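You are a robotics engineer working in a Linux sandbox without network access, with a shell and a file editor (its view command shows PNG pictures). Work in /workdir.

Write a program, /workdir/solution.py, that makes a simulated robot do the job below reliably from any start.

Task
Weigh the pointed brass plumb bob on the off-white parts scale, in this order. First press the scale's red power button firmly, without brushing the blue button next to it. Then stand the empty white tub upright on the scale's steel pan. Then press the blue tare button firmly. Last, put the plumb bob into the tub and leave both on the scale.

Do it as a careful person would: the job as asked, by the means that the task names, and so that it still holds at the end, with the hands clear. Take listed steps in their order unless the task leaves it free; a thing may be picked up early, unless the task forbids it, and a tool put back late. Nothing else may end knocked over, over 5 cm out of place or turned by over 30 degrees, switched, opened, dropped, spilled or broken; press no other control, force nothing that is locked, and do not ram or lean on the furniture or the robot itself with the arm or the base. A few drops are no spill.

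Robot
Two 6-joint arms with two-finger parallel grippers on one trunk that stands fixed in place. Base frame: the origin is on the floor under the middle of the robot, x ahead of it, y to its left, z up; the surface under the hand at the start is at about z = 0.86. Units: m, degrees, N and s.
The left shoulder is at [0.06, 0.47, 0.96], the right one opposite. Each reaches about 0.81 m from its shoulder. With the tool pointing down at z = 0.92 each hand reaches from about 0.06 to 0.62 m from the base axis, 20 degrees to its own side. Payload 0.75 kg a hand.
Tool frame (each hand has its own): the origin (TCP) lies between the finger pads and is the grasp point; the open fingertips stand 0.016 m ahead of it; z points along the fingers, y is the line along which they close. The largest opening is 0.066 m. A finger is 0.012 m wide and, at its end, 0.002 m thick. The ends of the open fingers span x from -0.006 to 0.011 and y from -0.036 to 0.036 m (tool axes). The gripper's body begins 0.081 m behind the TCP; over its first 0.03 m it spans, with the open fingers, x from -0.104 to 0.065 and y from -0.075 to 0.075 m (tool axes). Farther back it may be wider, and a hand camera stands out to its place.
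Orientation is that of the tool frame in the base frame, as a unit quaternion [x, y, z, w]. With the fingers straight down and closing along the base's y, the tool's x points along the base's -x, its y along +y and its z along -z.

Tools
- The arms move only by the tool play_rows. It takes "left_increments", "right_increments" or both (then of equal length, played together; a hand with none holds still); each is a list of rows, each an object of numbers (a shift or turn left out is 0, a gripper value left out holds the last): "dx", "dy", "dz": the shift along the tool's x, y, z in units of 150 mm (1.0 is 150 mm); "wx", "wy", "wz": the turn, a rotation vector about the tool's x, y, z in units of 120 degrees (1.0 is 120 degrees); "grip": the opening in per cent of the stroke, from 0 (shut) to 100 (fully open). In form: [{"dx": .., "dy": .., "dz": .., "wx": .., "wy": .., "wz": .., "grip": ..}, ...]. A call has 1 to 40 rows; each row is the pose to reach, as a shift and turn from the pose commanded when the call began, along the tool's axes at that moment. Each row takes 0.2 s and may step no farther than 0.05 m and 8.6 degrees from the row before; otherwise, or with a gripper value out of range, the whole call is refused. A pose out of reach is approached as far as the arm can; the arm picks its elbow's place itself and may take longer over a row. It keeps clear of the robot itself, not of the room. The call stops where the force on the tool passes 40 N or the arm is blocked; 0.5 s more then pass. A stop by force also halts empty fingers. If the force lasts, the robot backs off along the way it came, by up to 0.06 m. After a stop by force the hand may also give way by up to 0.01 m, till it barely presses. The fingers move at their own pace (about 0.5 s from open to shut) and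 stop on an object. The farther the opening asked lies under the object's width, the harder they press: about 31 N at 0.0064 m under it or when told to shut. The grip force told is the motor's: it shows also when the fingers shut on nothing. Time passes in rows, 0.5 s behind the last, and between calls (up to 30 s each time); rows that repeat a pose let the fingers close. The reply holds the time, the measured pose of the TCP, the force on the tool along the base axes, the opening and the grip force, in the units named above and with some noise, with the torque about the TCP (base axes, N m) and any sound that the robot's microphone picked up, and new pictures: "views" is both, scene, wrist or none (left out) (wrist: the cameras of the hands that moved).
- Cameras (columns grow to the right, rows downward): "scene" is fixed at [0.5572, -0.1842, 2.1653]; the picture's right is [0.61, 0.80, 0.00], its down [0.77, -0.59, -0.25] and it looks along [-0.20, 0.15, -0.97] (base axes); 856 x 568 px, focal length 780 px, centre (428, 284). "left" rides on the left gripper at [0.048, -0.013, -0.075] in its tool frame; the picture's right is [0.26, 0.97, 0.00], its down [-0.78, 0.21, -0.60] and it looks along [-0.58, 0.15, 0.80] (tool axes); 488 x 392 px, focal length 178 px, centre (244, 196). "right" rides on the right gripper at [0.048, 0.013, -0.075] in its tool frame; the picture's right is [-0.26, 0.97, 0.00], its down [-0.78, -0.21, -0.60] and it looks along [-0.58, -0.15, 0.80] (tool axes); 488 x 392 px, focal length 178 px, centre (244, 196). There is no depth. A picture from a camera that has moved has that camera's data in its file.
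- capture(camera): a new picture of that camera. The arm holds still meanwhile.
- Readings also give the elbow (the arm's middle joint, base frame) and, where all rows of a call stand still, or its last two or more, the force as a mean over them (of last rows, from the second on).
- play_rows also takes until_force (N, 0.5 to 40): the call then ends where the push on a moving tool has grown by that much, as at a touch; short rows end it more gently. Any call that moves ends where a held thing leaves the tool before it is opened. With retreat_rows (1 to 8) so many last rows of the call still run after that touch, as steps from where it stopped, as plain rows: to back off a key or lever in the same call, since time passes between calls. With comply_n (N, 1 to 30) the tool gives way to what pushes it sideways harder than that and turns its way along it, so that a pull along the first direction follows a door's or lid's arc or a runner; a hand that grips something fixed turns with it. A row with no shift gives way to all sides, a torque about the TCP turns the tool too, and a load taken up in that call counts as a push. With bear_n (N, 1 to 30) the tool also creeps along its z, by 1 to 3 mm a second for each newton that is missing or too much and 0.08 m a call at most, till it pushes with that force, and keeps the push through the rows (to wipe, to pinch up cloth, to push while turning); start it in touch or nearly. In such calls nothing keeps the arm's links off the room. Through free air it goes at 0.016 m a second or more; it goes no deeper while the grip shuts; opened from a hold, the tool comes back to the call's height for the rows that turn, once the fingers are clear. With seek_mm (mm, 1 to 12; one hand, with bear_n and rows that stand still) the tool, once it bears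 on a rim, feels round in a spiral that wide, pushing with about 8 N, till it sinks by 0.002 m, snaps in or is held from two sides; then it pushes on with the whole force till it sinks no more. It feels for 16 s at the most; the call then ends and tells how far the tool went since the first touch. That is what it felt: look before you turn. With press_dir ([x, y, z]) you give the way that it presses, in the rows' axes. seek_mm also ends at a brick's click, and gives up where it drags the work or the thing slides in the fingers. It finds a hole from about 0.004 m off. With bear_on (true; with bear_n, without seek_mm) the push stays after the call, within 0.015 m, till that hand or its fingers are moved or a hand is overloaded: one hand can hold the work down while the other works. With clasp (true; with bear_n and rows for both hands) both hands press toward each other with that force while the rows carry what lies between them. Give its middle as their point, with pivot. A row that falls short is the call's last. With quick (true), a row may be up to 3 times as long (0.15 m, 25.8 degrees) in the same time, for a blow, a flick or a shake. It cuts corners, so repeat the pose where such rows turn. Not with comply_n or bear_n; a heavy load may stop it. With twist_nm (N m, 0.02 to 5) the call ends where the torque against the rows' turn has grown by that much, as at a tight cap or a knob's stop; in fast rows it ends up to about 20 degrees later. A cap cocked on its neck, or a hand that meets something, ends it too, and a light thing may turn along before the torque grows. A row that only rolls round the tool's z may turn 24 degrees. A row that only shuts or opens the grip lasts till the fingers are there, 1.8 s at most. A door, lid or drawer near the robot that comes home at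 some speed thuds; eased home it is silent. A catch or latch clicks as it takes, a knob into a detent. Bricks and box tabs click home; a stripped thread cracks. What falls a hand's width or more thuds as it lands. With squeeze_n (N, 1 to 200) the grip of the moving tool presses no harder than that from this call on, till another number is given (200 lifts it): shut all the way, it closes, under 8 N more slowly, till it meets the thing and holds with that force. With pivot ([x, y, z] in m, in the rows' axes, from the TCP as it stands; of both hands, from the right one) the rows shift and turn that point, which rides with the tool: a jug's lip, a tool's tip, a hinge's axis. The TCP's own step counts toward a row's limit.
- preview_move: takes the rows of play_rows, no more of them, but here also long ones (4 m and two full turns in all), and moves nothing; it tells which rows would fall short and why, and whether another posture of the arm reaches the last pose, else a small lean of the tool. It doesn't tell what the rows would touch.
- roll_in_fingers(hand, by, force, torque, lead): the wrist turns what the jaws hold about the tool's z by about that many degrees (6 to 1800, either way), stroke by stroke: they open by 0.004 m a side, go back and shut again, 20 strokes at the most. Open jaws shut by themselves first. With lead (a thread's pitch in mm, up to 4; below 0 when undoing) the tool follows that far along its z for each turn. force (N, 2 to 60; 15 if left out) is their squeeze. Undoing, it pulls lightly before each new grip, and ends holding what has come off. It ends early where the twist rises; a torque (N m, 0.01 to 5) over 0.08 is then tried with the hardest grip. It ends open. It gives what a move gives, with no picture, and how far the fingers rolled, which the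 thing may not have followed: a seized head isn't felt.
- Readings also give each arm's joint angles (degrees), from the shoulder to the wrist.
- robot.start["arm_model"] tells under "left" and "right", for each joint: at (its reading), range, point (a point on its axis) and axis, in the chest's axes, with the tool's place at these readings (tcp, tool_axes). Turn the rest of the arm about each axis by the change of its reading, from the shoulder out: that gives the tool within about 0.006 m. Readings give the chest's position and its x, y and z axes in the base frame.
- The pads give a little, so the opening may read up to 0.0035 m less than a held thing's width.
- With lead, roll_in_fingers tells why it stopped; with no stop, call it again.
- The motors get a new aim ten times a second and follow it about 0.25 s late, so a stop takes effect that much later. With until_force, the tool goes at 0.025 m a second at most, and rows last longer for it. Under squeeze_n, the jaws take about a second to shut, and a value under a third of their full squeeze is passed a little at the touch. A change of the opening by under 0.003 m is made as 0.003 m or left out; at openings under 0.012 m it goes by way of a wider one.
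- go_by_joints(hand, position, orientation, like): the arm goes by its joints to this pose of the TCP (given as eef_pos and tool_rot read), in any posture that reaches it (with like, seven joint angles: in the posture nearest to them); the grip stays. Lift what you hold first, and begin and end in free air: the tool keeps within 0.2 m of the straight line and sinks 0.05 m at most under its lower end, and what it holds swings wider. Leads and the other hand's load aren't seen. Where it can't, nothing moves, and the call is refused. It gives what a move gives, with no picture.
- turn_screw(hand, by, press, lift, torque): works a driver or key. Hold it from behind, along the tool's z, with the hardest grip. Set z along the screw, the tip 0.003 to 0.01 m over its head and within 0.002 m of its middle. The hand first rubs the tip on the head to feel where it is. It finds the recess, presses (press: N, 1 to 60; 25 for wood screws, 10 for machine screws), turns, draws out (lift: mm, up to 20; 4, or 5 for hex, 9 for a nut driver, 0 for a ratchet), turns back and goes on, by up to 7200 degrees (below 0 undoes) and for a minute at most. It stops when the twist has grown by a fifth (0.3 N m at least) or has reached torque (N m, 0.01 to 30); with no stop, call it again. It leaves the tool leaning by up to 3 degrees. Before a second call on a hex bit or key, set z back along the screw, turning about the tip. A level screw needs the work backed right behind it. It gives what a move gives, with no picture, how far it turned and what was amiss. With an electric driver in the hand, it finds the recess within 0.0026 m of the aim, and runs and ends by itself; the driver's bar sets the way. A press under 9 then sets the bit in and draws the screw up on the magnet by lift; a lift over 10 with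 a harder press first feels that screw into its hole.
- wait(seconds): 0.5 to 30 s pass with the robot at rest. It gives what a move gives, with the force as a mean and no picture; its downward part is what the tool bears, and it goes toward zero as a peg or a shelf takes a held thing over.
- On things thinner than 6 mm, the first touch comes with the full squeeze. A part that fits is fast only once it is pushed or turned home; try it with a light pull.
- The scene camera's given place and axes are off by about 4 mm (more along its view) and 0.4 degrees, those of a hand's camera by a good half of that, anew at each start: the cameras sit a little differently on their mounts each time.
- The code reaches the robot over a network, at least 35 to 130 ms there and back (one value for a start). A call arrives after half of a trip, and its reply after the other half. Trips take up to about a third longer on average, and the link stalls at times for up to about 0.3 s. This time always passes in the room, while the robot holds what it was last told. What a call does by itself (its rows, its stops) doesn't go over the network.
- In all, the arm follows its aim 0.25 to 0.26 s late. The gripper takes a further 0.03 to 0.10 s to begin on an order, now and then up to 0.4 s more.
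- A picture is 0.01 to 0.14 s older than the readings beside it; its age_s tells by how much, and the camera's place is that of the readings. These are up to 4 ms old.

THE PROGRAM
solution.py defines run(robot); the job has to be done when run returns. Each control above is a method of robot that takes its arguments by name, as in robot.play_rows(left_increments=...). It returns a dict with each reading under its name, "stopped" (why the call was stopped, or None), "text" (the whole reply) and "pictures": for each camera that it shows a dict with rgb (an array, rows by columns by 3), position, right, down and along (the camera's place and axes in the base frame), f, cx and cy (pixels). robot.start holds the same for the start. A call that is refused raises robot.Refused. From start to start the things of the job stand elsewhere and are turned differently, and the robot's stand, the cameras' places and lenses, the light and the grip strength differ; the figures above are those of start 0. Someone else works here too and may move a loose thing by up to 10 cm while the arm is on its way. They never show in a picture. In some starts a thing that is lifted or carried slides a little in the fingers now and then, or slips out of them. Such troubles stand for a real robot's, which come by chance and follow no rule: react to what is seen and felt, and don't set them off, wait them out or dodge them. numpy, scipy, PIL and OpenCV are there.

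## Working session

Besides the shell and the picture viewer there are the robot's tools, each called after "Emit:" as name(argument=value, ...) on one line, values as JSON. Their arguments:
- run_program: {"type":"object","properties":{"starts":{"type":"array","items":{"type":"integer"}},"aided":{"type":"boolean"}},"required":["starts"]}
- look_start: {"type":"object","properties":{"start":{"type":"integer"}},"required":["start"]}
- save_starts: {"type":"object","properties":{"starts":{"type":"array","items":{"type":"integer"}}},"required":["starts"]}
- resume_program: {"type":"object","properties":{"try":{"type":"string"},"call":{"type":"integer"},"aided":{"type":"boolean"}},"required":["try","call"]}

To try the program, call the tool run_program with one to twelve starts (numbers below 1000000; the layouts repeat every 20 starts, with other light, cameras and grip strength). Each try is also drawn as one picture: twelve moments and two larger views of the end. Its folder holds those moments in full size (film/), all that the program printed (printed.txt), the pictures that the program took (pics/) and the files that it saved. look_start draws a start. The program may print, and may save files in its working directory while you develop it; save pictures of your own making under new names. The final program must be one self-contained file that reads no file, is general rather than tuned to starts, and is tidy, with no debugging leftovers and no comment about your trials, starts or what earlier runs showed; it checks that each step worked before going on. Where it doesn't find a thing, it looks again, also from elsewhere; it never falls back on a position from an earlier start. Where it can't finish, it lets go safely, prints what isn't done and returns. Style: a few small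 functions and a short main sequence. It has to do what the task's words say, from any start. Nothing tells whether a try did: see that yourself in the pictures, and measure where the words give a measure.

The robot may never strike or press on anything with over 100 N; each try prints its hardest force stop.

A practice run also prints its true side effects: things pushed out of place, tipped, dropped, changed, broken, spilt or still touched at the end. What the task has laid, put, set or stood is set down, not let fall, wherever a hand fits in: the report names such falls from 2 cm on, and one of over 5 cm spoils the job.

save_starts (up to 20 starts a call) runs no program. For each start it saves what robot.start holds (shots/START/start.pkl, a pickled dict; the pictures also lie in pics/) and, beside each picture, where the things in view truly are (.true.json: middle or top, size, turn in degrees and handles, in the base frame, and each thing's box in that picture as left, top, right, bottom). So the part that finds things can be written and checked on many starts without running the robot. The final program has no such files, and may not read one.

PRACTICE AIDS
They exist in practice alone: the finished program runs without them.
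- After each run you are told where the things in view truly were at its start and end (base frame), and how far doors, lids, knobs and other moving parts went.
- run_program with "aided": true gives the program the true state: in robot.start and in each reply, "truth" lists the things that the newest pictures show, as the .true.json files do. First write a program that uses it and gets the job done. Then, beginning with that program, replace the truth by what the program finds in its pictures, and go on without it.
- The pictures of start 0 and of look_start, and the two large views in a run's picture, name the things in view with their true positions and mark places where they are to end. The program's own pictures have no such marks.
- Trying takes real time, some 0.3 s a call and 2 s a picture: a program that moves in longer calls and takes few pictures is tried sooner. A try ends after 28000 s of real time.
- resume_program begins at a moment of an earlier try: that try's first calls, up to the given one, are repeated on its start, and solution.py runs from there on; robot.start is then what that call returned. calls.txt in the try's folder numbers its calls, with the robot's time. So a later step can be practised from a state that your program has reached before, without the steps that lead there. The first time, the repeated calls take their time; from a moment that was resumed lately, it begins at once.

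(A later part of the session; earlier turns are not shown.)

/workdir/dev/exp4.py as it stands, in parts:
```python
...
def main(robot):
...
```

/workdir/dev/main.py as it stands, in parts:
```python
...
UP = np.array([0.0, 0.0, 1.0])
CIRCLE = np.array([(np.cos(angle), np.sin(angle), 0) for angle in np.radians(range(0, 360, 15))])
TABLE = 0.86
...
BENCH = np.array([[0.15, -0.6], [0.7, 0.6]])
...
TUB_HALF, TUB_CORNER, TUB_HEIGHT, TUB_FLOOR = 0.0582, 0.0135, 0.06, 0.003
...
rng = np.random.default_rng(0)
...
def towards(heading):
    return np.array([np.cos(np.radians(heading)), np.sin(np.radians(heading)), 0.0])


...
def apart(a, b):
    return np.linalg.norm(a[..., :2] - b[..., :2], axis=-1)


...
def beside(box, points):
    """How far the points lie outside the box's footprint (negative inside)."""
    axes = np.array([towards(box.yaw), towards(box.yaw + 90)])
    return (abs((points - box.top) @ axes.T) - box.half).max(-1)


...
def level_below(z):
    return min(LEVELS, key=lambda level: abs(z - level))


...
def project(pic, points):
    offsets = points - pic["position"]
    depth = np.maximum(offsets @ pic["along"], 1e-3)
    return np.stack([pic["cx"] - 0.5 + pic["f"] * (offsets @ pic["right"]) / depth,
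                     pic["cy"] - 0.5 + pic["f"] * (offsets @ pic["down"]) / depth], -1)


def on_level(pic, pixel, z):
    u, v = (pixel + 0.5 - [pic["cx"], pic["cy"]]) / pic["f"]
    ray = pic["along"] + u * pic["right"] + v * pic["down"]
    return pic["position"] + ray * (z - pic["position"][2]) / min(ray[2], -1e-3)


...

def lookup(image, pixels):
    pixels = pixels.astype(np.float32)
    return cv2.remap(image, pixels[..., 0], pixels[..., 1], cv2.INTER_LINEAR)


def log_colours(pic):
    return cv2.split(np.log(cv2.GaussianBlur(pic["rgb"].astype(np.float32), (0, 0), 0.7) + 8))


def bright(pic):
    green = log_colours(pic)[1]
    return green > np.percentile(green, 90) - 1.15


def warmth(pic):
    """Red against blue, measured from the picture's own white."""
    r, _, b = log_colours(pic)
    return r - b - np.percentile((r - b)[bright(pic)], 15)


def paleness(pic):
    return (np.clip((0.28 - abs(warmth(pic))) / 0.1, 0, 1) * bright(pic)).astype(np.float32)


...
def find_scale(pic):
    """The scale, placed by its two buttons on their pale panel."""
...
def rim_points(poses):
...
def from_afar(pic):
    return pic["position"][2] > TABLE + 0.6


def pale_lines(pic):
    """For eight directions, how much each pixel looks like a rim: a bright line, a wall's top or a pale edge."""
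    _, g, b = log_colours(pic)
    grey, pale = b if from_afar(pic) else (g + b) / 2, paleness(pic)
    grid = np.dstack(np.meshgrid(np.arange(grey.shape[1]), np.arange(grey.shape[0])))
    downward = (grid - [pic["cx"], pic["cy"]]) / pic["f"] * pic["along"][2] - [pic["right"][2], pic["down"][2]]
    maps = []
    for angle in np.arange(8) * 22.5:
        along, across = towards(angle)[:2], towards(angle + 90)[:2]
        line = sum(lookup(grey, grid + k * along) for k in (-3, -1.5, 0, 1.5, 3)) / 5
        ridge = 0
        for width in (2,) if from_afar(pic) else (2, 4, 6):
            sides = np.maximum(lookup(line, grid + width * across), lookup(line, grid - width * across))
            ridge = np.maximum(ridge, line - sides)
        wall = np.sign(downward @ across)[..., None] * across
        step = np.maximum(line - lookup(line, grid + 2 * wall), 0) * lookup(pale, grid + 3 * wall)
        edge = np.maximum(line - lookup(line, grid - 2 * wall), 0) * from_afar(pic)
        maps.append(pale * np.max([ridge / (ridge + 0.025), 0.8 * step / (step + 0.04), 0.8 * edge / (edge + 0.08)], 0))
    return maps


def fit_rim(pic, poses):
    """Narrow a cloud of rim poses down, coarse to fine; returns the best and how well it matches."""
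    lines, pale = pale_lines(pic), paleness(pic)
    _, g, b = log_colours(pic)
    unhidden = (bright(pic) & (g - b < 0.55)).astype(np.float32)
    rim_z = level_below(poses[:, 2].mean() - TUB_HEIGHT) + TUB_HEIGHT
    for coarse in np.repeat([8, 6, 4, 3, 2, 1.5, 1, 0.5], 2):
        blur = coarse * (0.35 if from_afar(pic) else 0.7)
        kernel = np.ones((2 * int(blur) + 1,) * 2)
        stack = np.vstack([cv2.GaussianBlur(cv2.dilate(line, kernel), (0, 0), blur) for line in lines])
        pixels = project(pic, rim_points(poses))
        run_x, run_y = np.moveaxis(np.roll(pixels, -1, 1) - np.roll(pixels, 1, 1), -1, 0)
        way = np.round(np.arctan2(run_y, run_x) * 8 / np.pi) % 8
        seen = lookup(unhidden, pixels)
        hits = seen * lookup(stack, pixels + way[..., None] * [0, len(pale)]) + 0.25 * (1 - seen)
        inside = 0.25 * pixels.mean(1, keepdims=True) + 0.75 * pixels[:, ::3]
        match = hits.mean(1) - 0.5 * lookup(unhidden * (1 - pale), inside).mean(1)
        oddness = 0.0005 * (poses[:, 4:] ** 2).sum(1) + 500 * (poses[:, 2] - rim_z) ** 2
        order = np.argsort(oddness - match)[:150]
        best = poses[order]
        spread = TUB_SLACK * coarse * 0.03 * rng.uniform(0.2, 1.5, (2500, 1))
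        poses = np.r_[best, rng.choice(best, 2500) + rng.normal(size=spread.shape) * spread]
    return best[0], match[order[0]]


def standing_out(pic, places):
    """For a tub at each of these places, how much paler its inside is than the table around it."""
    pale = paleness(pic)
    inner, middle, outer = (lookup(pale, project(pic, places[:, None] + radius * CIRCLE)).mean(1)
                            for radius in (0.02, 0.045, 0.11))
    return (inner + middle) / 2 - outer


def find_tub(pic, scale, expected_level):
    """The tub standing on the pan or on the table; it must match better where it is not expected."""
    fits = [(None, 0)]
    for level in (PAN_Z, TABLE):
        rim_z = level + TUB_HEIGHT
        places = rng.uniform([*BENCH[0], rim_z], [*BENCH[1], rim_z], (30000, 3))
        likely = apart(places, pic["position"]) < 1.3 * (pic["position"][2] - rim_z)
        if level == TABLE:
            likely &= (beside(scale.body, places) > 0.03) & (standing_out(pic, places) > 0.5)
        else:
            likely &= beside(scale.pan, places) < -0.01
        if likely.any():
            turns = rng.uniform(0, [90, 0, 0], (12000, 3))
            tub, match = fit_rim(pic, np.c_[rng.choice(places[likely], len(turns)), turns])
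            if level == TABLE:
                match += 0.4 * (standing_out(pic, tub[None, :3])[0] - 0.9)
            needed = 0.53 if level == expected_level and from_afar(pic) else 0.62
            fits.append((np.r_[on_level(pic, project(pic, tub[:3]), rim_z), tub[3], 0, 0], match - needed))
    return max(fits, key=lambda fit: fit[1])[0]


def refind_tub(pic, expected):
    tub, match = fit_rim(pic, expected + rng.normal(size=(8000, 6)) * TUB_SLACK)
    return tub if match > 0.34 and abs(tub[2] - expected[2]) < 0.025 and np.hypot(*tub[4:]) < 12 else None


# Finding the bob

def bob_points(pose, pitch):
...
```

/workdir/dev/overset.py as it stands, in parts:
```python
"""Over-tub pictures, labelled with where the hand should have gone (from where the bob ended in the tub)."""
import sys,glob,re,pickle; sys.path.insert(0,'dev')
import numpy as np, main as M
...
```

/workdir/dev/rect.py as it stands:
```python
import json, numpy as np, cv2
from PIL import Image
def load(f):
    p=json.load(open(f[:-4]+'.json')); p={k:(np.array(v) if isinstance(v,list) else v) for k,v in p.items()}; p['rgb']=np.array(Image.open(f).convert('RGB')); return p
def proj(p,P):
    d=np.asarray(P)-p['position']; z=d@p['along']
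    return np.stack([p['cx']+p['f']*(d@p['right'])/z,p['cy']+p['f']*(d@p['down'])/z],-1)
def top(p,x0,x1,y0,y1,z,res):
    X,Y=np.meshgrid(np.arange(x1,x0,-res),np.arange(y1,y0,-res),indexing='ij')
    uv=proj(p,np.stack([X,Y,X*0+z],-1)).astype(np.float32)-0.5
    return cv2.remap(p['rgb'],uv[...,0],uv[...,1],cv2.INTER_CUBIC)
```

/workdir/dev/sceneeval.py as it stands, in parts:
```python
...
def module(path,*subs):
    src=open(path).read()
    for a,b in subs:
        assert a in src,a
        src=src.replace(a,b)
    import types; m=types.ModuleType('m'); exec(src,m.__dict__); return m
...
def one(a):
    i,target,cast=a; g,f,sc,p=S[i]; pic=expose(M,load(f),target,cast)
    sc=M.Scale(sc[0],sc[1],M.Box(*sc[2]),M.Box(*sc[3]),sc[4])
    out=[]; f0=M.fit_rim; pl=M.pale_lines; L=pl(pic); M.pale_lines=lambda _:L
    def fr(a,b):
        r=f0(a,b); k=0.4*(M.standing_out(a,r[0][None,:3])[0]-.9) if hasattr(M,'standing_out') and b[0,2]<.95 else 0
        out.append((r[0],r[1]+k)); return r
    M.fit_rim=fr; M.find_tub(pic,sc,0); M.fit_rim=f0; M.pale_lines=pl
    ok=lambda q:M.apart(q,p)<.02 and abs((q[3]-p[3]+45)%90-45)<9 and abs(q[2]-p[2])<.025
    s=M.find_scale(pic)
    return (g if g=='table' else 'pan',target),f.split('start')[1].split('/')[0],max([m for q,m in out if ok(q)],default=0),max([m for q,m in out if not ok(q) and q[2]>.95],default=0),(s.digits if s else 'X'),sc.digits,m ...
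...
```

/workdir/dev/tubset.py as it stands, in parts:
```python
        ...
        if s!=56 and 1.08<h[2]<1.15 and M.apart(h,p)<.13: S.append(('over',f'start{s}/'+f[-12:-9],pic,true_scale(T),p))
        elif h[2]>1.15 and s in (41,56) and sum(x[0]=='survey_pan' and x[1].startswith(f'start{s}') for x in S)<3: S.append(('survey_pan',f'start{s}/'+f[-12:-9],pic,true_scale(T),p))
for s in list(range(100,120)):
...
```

View /workdir/pics/v.png

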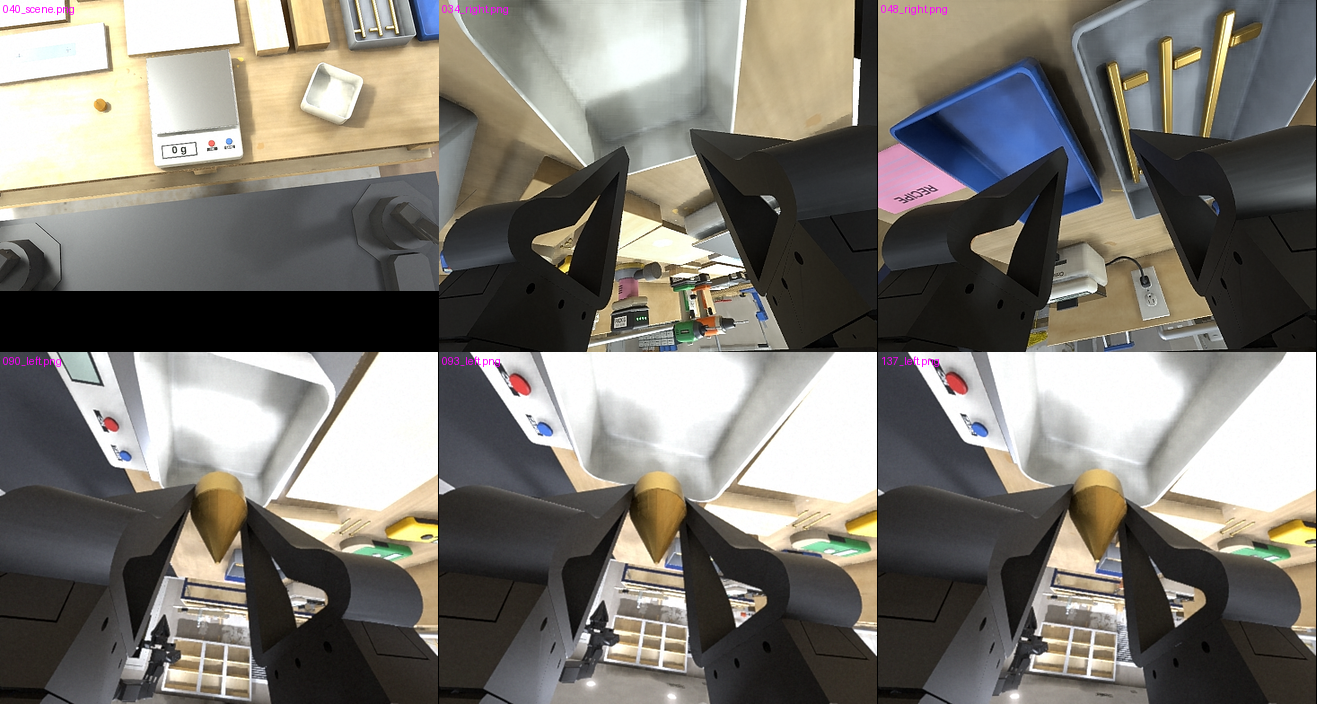

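```bash
cd /workdir && cat dev/overeval.py; grep fit_rim runs/032_start1004/out.txt | tail -5; cat > dev/t.py <<'E'
import sys,pickle; sys.path.insert(0,'dev')
import numpy as np, cv2
from rect import load
import main as M
rows=[]
for f in ('032_start1075/pics/040_scene','032_start1075/pics/034_right','032_start1004/pics/090_left'):
    pic=load(f'runs/{f}.png'); L=np.max(M.pale_lines(pic),0); w=M.warmth(pic)
    G=lambda a:np.dstack([np.clip(a*255,0,255)]*3).astype(np.uint8)
    c=(lambda a:a[0:300,440:840]) if 'scene' in f else (lambda a:a[0:240,0:400])
    rows.append(np.hstack([c(pic['rgb'][...,::-1]),c(G(M.paleness(pic))),c(G(L))]))
    r,g,b=M.log_colours(pic); print(f,'white ref',np.percentile((r-b)[M.bright(pic)],15))
    if 'scene' in f: print(M.standing_out(pic,np.array([[.3526,-.29,.92],[.5737,-.4934,.92]])),pic['rgb'][190,650],pic['rgb'][190,750],pic['rgb'][60,720])
cv2.imwrite('pics/v.png',np.vstack(rows))
E
python3 dev/t.py
```

```text
import sys,pickle,inspect; sys.path.insert(0,'dev')
import numpy as np, cv2, main as M
from multiprocessing import Pool
cv2.setNumThreads(1)
S=pickle.load(open('dev/overset.pkl','rb'))
def one(s):
    n,p,e,w=s; q,m=M.fit_rim(p,e+M.rng.normal(size=(8000,6))*M.TUB_SLACK); return n,*(1000*(q[:2]-w)),1000*(q[2]-.984),m
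F,PL=inspect.getsource(M.fit_rim),inspect.getsource(M.pale_lines)
for v in sys.argv[1:]:
    o=dict(z=0,sat=0,gen=0); o.update(eval(f'dict({v})')); f,pl=F,PL
    pass
    if o['sat']: f=f.replace("    for coarse in","    unhidden *= cv2.erode(g, np.ones((9, 9))) < GLARE\n    for coarse in")
    if o['gen']: pl=pl.replace("        maps.append(",f"        back = np.maximum(line - lookup(line, grid - 3 * wall), 0)\n        ridge = np.maximum(ridge, np.minimum(back, 0.025 * {o['gen']} / (1 - {o['gen']})))\n        maps.append(")
    exec(f,M.__dict__); exec(pl,M.__dict__)
    with Pool(2) as P: R=P.map(one,S)
    A=np.array([r[1:] for r in R]); e=np.hypot(A[:,0]-np.median(A[:,0]),A[:,1]-np.median(A[:,1]))
    print(v or 'main','bias',np.median(A[:,:3],0).round(1),'err',np.percentile(e,[50,75,90,100]).round(1),'z',np.percentile(A[:,2],[0,10,90,100]).round(0),'score',np.percentile(A[:,3],[0,10,50]).round(2),[f'{R[i][0][4:]} {e[i]:.0f}' for i in np.argsort(-e)[:4]],flush=True)
  fit_rim [ 0.5267 -0.5076  0.9209 -0.6417  0.0994  1.7546] 0.53
  fit_rim [ 0.3958 -0.0204  0.9831 87.7239 -4.9381  3.0909] 0.36
  fit_rim [ 0.3893 -0.0157  0.9864 89.7974  0.2424 -0.3722] 0.45
  fit_rim [ 0.3967 -0.0063  0.983  85.5547 -0.1421  0.6495] 0.87
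  fit_rim [ 0.5272 -0.508   0.9206 -0.5559 -0.2311  1.1792] 0.53
032_start1075/pics/040_scene white ref -0.029075623
[0.2042685 0.8339991] [255 255 255] [223 195 150] [113  91  43]
032_start1075/pics/034_right white ref -0.0064447373
032_start1004/pics/090_left white ref -0.019420147
```

View /workdir/pics/v.png

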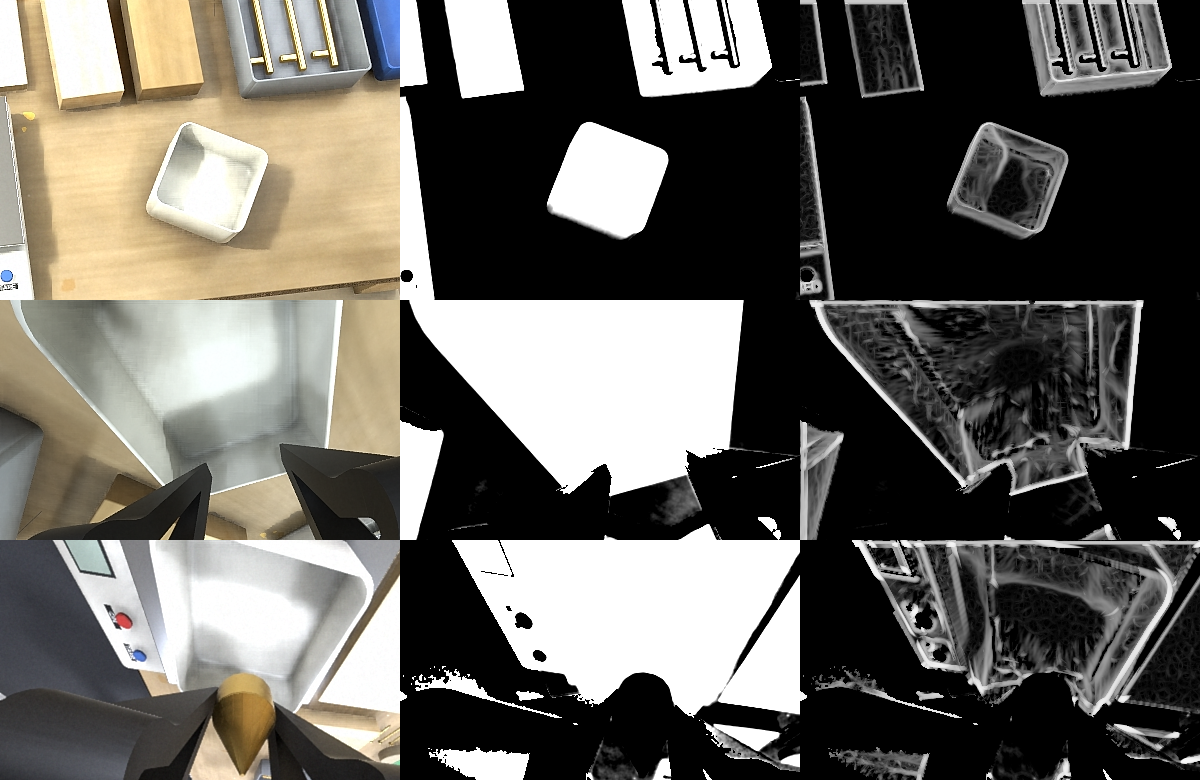

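```bash
cd /workdir && python3 - <<'E'
s=open('dev/main.py').read()
a=s.index('def pale_lines(pic'); b=s.index('def fit_rim')
s=s[:a]+'''def pale_lines(pic):
    """For eight directions, how much each pixel looks like a rim: a bright line, a wall's top or a pale edge."""
    _, g, b = log_colours(pic)
    grey, pale = b if from_afar(pic) else (g + b) / 2, paleness(pic)
    grid = np.dstack(np.meshgrid(np.arange(grey.shape[1]), np.arange(grey.shape[0])))
    downward = (grid - [pic["cx"], pic["cy"]]) / pic["f"] * pic["along"][2] - [pic["right"][2], pic["down"][2]]

    def shifted(image, offset):
        return lookup(image, grid + offset, cv2.BORDER_REPLICATE)

    maps = []
    for angle in np.arange(8) * 22.5:
        along, across = towards(angle)[:2], towards(angle + 90)[:2]
        line = sum(shifted(grey, k * along) for k in (-3, -1.5, 0, 1.5, 3)) / 5
        ridge = 0
        for width in (2,) if from_afar(pic) else (2, 4, 6):
            ridge = np.maximum(ridge, line - np.maximum(shifted(line, width * across), shifted(line, -width * across)))
        wall = np.sign(downward @ across)[..., None] * across
        step = np.maximum(line - shifted(line, 2 * wall), 0) * shifted(pale, 3 * wall)
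        edge = np.maximum(line - shifted(line, -2 * wall), 0) * from_afar(pic)
        maps.append(pale * np.max([ridge / (ridge + 0.025), 0.8 * step / (step + 0.04), 0.8 * edge / (edge + 0.08)], 0))
    return maps


'''+s[b:]
s=s.replace('''def lookup(image, pixels):
    pixels = pixels.astype(np.float32)
    return cv2.remap(image, pixels[..., 0], pixels[..., 1], cv2.INTER_LINEAR)''','''def lookup(image, pixels, border=cv2.BORDER_CONSTANT):
    pixels = pixels.astype(np.float32)
    return cv2.remap(image, pixels[..., 0], pixels[..., 1], cv2.INTER_LINEAR, borderMode=border)''')
a=s.index('def standing_out(pic'); b=s.index('def refind_tub')
s=s[:a]+'''def standing_out(pic, places):
    """For a tub at each of these places, how far its inside is pale throughout and the table around it is not."""
    pale = paleness(pic)
    *inner, outer = (lookup(pale, project(pic, places[:, None] + radius * CIRCLE))
                     for radius in (0.015, 0.03, 0.042, 0.11))
    return np.percentile(np.hstack(inner), 5, axis=1) - outer.mean(1)


def pale_spots(pic, body):
    """Up to three places at rim height where the empty tub could stand on the table."""
    places = np.c_[rng.uniform(*BENCH, (30000, 2)), np.full(30000, TABLE + TUB_HEIGHT)]
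    merit = standing_out(pic, places) * (beside(body, places) > 0.03)
    for _ in range(3):
        spot = places[merit.argmax()]
        if merit.max() > 0.25:
            yield spot
        merit[apart(places, spot) < 0.08] = 0


def find_tub(pic, scale, expected_level):
    """The tub standing on the pan or on the table; it must match better where it is not expected."""
    fits = [(None, 0)]
    for spot in [scale.pan.top + TUB_HEIGHT * UP, *pale_spots(pic, scale.body)]:
        if apart(spot, pic["position"]) > 1.3 * (pic["position"][2] - spot[2]):
            continue
        level = level_below(spot[2] - TUB_HEIGHT)
        reach = 0.035 if level == TABLE else 0.085
        tub, match = fit_rim(pic, np.r_[spot, 0, 0, 0] + rng.uniform(-1, 1, (12000, 6)) * [reach, reach, 0, 45, 0, 0])
        if level == TABLE:
            match += 0.3 * (standing_out(pic, tub[None, :3])[0] - 0.9)
        needed = 0.53 if level == expected_level and from_afar(pic) else 0.62
        fits.append((np.r_[on_level(pic, project(pic, tub[:3]), spot[2]), tub[3], 0, 0], match - needed))
    return max(fits, key=lambda fit: fit[1])[0]


'''+s[b:]
open('dev/main.py','w').write(s)
e=open('dev/sceneeval.py').read().replace("k=0.4*","k=0.3*").replace("M.apart(q,p)<.02 ","M.apart(q,p)<.03 ")
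open('dev/sceneeval.py','w').write(e)
E
awk 'length>120' dev/main.py; cat > dev/t.py <<'E'
import sys,glob; sys.path.insert(0,'dev')
from sceneeval import *
np.set_printoptions(precision=3,suppress=True,linewidth=200)
M=module('dev/main.py')
fr=M.fit_rim; out=[]
def f(pic,poses):
    r=fr(pic,poses); k=0.3*(M.standing_out(pic,r[0][None,:3])[0]-.9) if poses[0,2]<.95 else 0
    out.append(f'{r[0][:3]} {r[1]+k:.2f}'); return r
M.fit_rim=f
for n in ('024','040'):
    pic=load(f'runs/032_start1075/pics/{n}_scene.png'); out.clear(); print(n,M.find_tub(pic,M.find_scale(pic),M.TABLE)[:3],*out)
d='runs/026_start406/pics/'
s=M.find_scale(load(d+'024_scene.png'))
for n in '024_scene 152_scene 044_right 056_left 062_right 091_left 097_right 103_right 121_right 156_right 253_right 255_right'.split():
    out.clear(); r=M.find_tub(load(d+n+'.png'),s,M.PAN_Z); print(n,r is not None and r[:3],*out)
for n in '090 093 133 135 137 176 178 213 215'.split():
    print(n,*[np.r_[fr(load(f'runs/032_start1004/pics/{n}_left.png'),np.array([.393,-.005,.984,85.6,0,0])+M.rng.normal(size=(8000,6))*M.TUB_SLACK)][[0,1,2,3,6]] for _ in range(2)])
E
python3 dev/t.py; python3 dev/overset.py 016 017 018 019 020 022 032
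```

```text
024 [ 0.353 -0.291  0.92 ] [ 0.369 -0.05   0.983] 0.40 [ 0.353 -0.29   0.922] 0.73 [ 0.626 -0.2    0.925] -0.22 [ 0.113 -0.349  0.92 ] -0.11
040 [ 0.397 -0.36   0.92 ] [ 0.369 -0.05   0.983] 0.40 [ 0.397 -0.36   0.921] 0.68 [ 0.63  -0.2    0.925] -0.23 [ 0.113 -0.33   0.92 ] -0.10
024_scene False [0.481 0.055 0.984] 0.40 [ 0.388 -0.302  0.919] 0.59 [ 0.642 -0.185  0.922] -0.20 [ 0.631 -0.066  0.92 ] 0.15
152_scene [ 0.439 -0.007  0.984] [ 0.439 -0.007  0.984] 0.63 [ 0.642 -0.184  0.924] -0.18 [ 0.631 -0.067  0.921] 0.15 [ 0.174 -0.477  0.921] 0.00
044_right False [ 0.37  -0.301  0.916] 0.53 [ 0.566 -0.491  0.921] 0.12
056_left False [0.386 0.041 0.981] 0.42
062_right False [ 0.558 -0.517  0.919] 0.34 [ 0.642 -0.485  0.919] 0.46
091_left False [0.384 0.039 0.981] 0.40
097_right False [ 0.37  -0.301  0.917] 0.48 [ 0.56  -0.491  0.922] 0.15
103_right [ 0.371 -0.303  0.92 ] [ 0.372 -0.303  0.917] 0.78
121_right [ 0.328 -0.264  0.92 ] [ 0.329 -0.264  0.918] 0.81
156_right [ 0.424 -0.024  0.984] [ 0.427 -0.021  0.978] 0.73 [ 0.564 -0.029  0.921] 0.09
253_right False [ 0.423 -0.022  0.977] 0.50 [ 0.58  -0.082  0.919] 0.09 [0.568 0.027 0.919] 0.10
255_right False [ 0.557 -0.517  0.919] 0.31 [ 0.644 -0.485  0.917] 0.19 [ 0.367 -0.597  0.921] -0.15
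090 [ 0.398 -0.034  0.979 85.945  0.407] [ 0.398 -0.034  0.979 85.794  0.412]
093 [ 0.385 -0.015  0.989 92.271  0.509] [ 0.384 -0.015  0.989 92.278  0.51 ]
133 [ 0.395 -0.032  0.981 86.584  0.354] [ 0.395 -0.034  0.981 85.39   0.367]
135 [ 0.394 -0.033  0.981 89.476  0.39 ] [ 0.394 -0.033  0.981 89.216  0.388]
137 [ 0.388 -0.012  0.986 90.612  0.437] [ 0.389 -0.012  0.986 90.161  0.438]
176 [ 0.396 -0.034  0.979 85.698  0.42 ] [ 0.397 -0.034  0.98  85.23   0.419]
178 [ 0.398 -0.035  0.978 82.89   0.357] [ 0.398 -0.034  0.979 88.225  0.391]
213 [ 0.396 -0.033  0.98  85.583  0.375] [ 0.397 -0.034  0.979 85.699  0.38 ]
215 [ 0.389 -0.014  0.986 90.579  0.523] [ 0.389 -0.013  0.986 90.496  0.524]Traceback (most recent call last):
  File "/workdir/dev/overset.py", line 8, in <module>
    L=open(d+'/out.txt').read().replace('_drop<','').splitlines()
      ~~~~^^^^^^^^^^^^^^
FileNotFoundError: [Errno 2] No such file or directory: 'runs/019_start236/out.txt'
```

```bash
cd /workdir && sed -i "s/^    L=open(d+'\/out.txt')/    if not os.path.exists(d+'\/out.txt'): continue\n    L=open(d+'\/out.txt')/; s/^import sys,glob,re,pickle/import sys,glob,re,pickle,os/" dev/overset.py && python3 dev/overset.py 016 017 018 019 020 022 032; cat > dev/t.py <<'E'
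import sys,glob; sys.path.insert(0,'dev')
from sceneeval import *
M=module('dev/main.py'); T=[]
for n in ('090','093'):
    pic=load(f'runs/032_start1004/pics/{n}_left.png')
    im=cv2.resize((255*(pic['rgb'][:240,40:400,::-1]/255.)**2.5).astype(np.uint8),None,fx=2,fy=2,interpolation=cv2.INTER_CUBIC)
    for p,c in (([.398,-.034,.979,85.9,-3.6,3.1],(0,0,255)),([.388,-.015,.987,91,0.5,-1.1],(0,200,0))):
        for q in M.project(pic,M.rim_points(np.array([p])))[0]: cv2.circle(im,(int(2*(q[0]-40)),int(2*q[1])),2,c,-1)
    T.append(im)
cv2.imwrite('pics/v.png',np.hstack(T))
E
python3 dev/t.py
```

```text
99 39
```

View /workdir/pics/v.png

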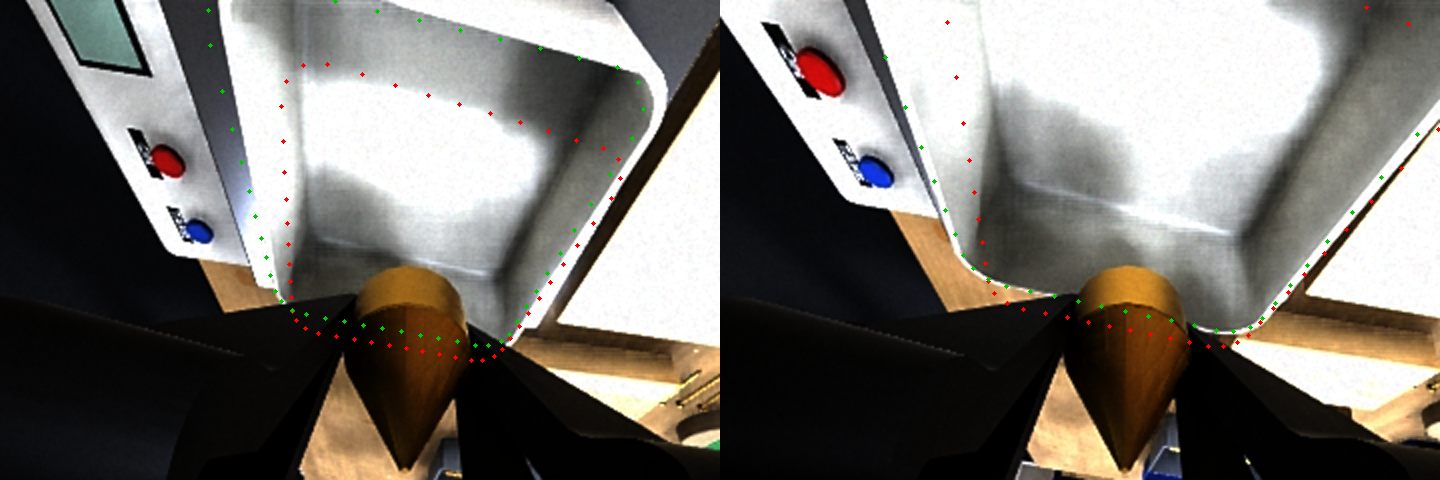

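```bash
cd /workdir && cat > dev/handeval.py <<'E'
import sys,pickle,glob,re,os; sys.path.insert(0,'dev')
import numpy as np, cv2
from sceneeval import module, load
from multiprocessing import Pool
vec=lambda l:np.array([float(x) for x in re.findall(r'-?\d+\.\d*',l.split('[')[1].split(']')[0])])
OVER=pickle.load(open('dev/overset.pkl','rb'))
OVER=[s for i,s in enumerate(OVER) if '1004' not in s[0] or s[0][-3:] in ('090','093','133','135','176','178')]
def near():
    """The last look before each grasp of the tub, labelled with the fit that the grasp then bore out."""
    S=[]
    for d in sorted(glob.glob('runs/02[02]_*')+glob.glob('runs/032_*')):
        if '1075' in d: continue
        L=open(d+'/out.txt').read().splitlines(); k=next(i for i,l in enumerate(L) if 'take<move_tub' in l)
        fit=[vec(l) for l in L[:k] if 'fit_rim' in l][-1]
        P=[load(f) for f in sorted(glob.glob(d+'/pics/*right.png'))[1:]]
        P=[p for p in P if p['position'][2]<1.05 and np.hypot(*(p['position']-fit[:3])[:2])<.14 and p['position'][1]<fit[1]]
        if P: S.append((d[5:],P[-1],fit+[.005,-.004,0,2,0,0],fit[:2]))
    return S
NEAR=near()
def one(a):
    g,i,gain=a; n,p,e,w=(OVER,NEAR)[g][i]
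    if gain:
        white=np.percentile(p['rgb'][:200,:,1],75); p=dict(p,rgb=np.clip(p['rgb']*max(1,gain/white),0,255).astype(np.uint8))
    q,m=M.fit_rim(p,e+M.rng.normal(size=(8000,6))*M.TUB_SLACK); return n,*(1000*(q[:2]-w)),m
def report(m,sets=((0,0),(0,275),(1,0),(1,275))):
    global M; M=m
    for g,gain in sets:
        with Pool(2) as P: R=P.map(one,[(g,i,gain) for i in range(len((OVER,NEAR)[g]))])
        A=np.array([r[1:] for r in R]); e=np.hypot(A[:,0],A[:,1])
        print('  ',('over','near')[g],gain,len(R),'bias',np.median(A[:,:2],0).round(1),'err',np.percentile(e,[50,75,90,100]).round(1),'n>15',(e>15).sum(),'score',np.percentile(A[:,2],[0,10,50]).round(2),[f"{R[i][0].split('start')[1]} {e[i]:.0f}" for i in np.argsort(-e)[:4]],flush=True)
E
cat > dev/t.py <<'E'
import sys; sys.path.insert(0,'dev')
from handeval import *
print('now'); report(module('dev/main.py'))
print('edge'); report(module('dev/main.py',(", 0) * from_afar(pic)",", 0)")))
E
time python3 dev/t.py
```

```text
now
   over 0 84 bias [ 3.9 -0.6] err [ 5.9  9.2 13.4 34.2] n>15 7 score [0.25 0.4  0.58] ['218/061 34', '1004/178 29', '1004/090 28', '1004/176 28']
   over 275 84 bias [ 2.8 -0.7] err [ 6.  11.2 21.8 35.2] n>15 11 score [0.2  0.33 0.49] ['218/061 35', '236/198 32', '1034/095 29', '236/152 28']
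   near 0 33 bias [-0.1  0.1] err [0.6 1.5 2.  3.6] n>15 0 score [0.48 0.59 0.64] ['29 4', '1002 3', '262 2', '406 2']
   near 275 33 bias [-1.9  0.5] err [ 2.9  4.4 13.3 43.7] n>15 3 score [0.25 0.3  0.38] ['1002 44', '253 40', '270 28', '250 14']
edge
   over 0 84 bias [ 3.  -0.6] err [ 5.5  8.1 10.  13.7] n>15 0 score [0.37 0.45 0.59] ['218/061 14', '244/093 14', '244/090 13', '236/198 13']
   over 275 84 bias [ 3.2 -1.3] err [ 6.   8.6 12.1 28.4] n>15 3 score [0.32 0.38 0.53] ['236/152 28', '205/190 17', '236/231 16', '218/061 14']
   near 0 33 bias [-0.2 -0.1] err [0.5 1.5 2.3 6.1] n>15 0 score [0.55 0.6  0.64] ['29 6', '1007 4', '1002 3', '270 2']
   near 275 33 bias [-2.4  0. ] err [ 2.7  5.1 13.  40.4] n>15 3 score [0.28 0.39 0.44] ['253 40', '270 27', '1002 17', '262 15']
real	2m25.889s
user	4m27.811s
sys	0m4.394s
```

```bash
cd /workdir && sed -i 's/, 0) \* from_afar(pic)$/, 0)/' dev/main.py && grep -n "edge = " dev/main.py && cat > dev/t.py <<'E'
import sys; sys.path.insert(0,'dev')
from handeval import *
print('blue'); report(module('dev/main.py',("b if from_afar(pic) else (g + b) / 2","b")))
import tubeval
print('tubeval'); tubeval.report(('near140','near70','over','survey_pan'))
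E
time python3 dev/t.py
```

```text
218:        edge = np.maximum(line - shifted(line, -2 * wall), 0)
310:    edge = corners[(corners @ ways).argmax(0)]
blue
   over 0 84 bias [ 3.7 -0.4] err [ 5.7  8.3 10.  13.6] n>15 0 score [0.39 0.46 0.6 ] ['218/061 14', '237/105 13', '244/093 13', '244/090 13']
   over 275 84 bias [ 3.2 -0.7] err [ 6.   8.9 12.1 28.7] n>15 3 score [0.35 0.39 0.54] ['236/152 29', '205/093 17', '218/061 16', '236/231 15']
   near 0 33 bias [-0.1 -0. ] err [0.6 1.5 3.2 7.1] n>15 0 score [0.56 0.6  0.65] ['29 7', '1007 4', '236 4', '1002 3']
   near 275 33 bias [-1.3 -0.3] err [ 2.3  3.9  6.7 25.9] n>15 2 score [0.3  0.42 0.49] ['270 26', '242 25', '262 14', '29 7']
tubeval
  near140       missed 0/13 true 0.77 0.79 0.81 0.82 med 0.85 false 0.59 0.51 0.44 0.35 start16
  near70        missed 0/13 true 0.65 0.71 0.71 0.72 med 0.76 false 0.59 0.53 0.48 0.47 start9
  over          missed 0/30 true 0.47 0.52 0.53 0.55 med 0.62 false 0.53 0.52 0.51 0.49 start43/102
  survey_pan    missed 4/6 true 0.58 0.63 med 0.61 false 0.45 0.45 0.39 0.27 start56/098
real	1m50.456s
user	3m23.250s
sys	0m3.573s
```

```bash
cd /workdir && cat > dev/t2.py <<'E'
import sys; sys.path.insert(0,'dev')
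from sceneeval import *
m=module('dev/main.py')
report(m,2,((0,0),))
report(m,5,((195,-.06),(205,.05)))
E
time python3 dev/t2.py
```

```text
  ('pan', 0)       n 44 true 0.63(406) 0.65(262) 0.69(236) 0.72(202) 0.72(56) med 0.81 | false pan 0.00(56) 0.00(50) table 0.41(262) 0.34(254) digits wrong []
  ('table', 0)     n 44 true 0.60(406) 0.70(404) 0.75(206) 0.75(210) 0.76(340) med 0.86 | false pan 0.46(246) 0.46(318) table 0.40(262) 0.34(254) digits wrong []
  ('pan', 195)     n 17 true 0.56(251) 0.58(236) 0.60(321) 0.61(56) 0.63(406) med 0.67 | false pan 0.00(56) 0.00(46) table 0.37(236) 0.31(316) digits wrong []
  ('pan', 205)     n 17 true 0.50(41) 0.59(236) 0.63(406) 0.63(251) 0.66(211) med 0.68 | false pan 0.00(56) 0.00(46) table 0.31(316) 0.27(46) digits wrong []
  ('table', 195)   n 17 true 0.29(206) 0.63(266) 0.64(251) 0.65(406) 0.66(261) med 0.77 | false pan 0.46(261) 0.45(246) table 0.30(211) 0.28(236) digits wrong []
  ('table', 205)   n 17 true 0.25(406) 0.59(316) 0.60(206) 0.66(266) 0.66(311) med 0.75 | false pan 0.46(261) 0.46(246) table 0.32(316) 0.27(46) digits wrong []
real	3m7.895s
user	5m58.446s
sys	0m8.127s
```

```bash
cd /workdir && python3 - <<'E'
s=open('dev/main.py').read()
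a='''    _, g, b = log_colours(pic)
    grey, pale = b if from_afar(pic) else (g + b) / 2, paleness(pic)
    grid = np.dstack(np.meshgrid(np.arange(grey.shape[1]), np.arange(grey.shape[0])))
'''
assert a in s
s=s.replace(a,'''    blue, pale = log_colours(pic)[2], paleness(pic)
    grid = np.dstack(np.meshgrid(np.arange(blue.shape[1]), np.arange(blue.shape[0])))
''').replace("shifted(grey, k * along)","shifted(blue, k * along)")
open('dev/main.py','w').write(s)
E
grep -n "grey" dev/main.py; awk 'length>120' dev/main.py; cp dev/main.py dev/main_v7.py; cat dev/main.py dev/wrap.py > solution.py
```

```text
(no output)
```

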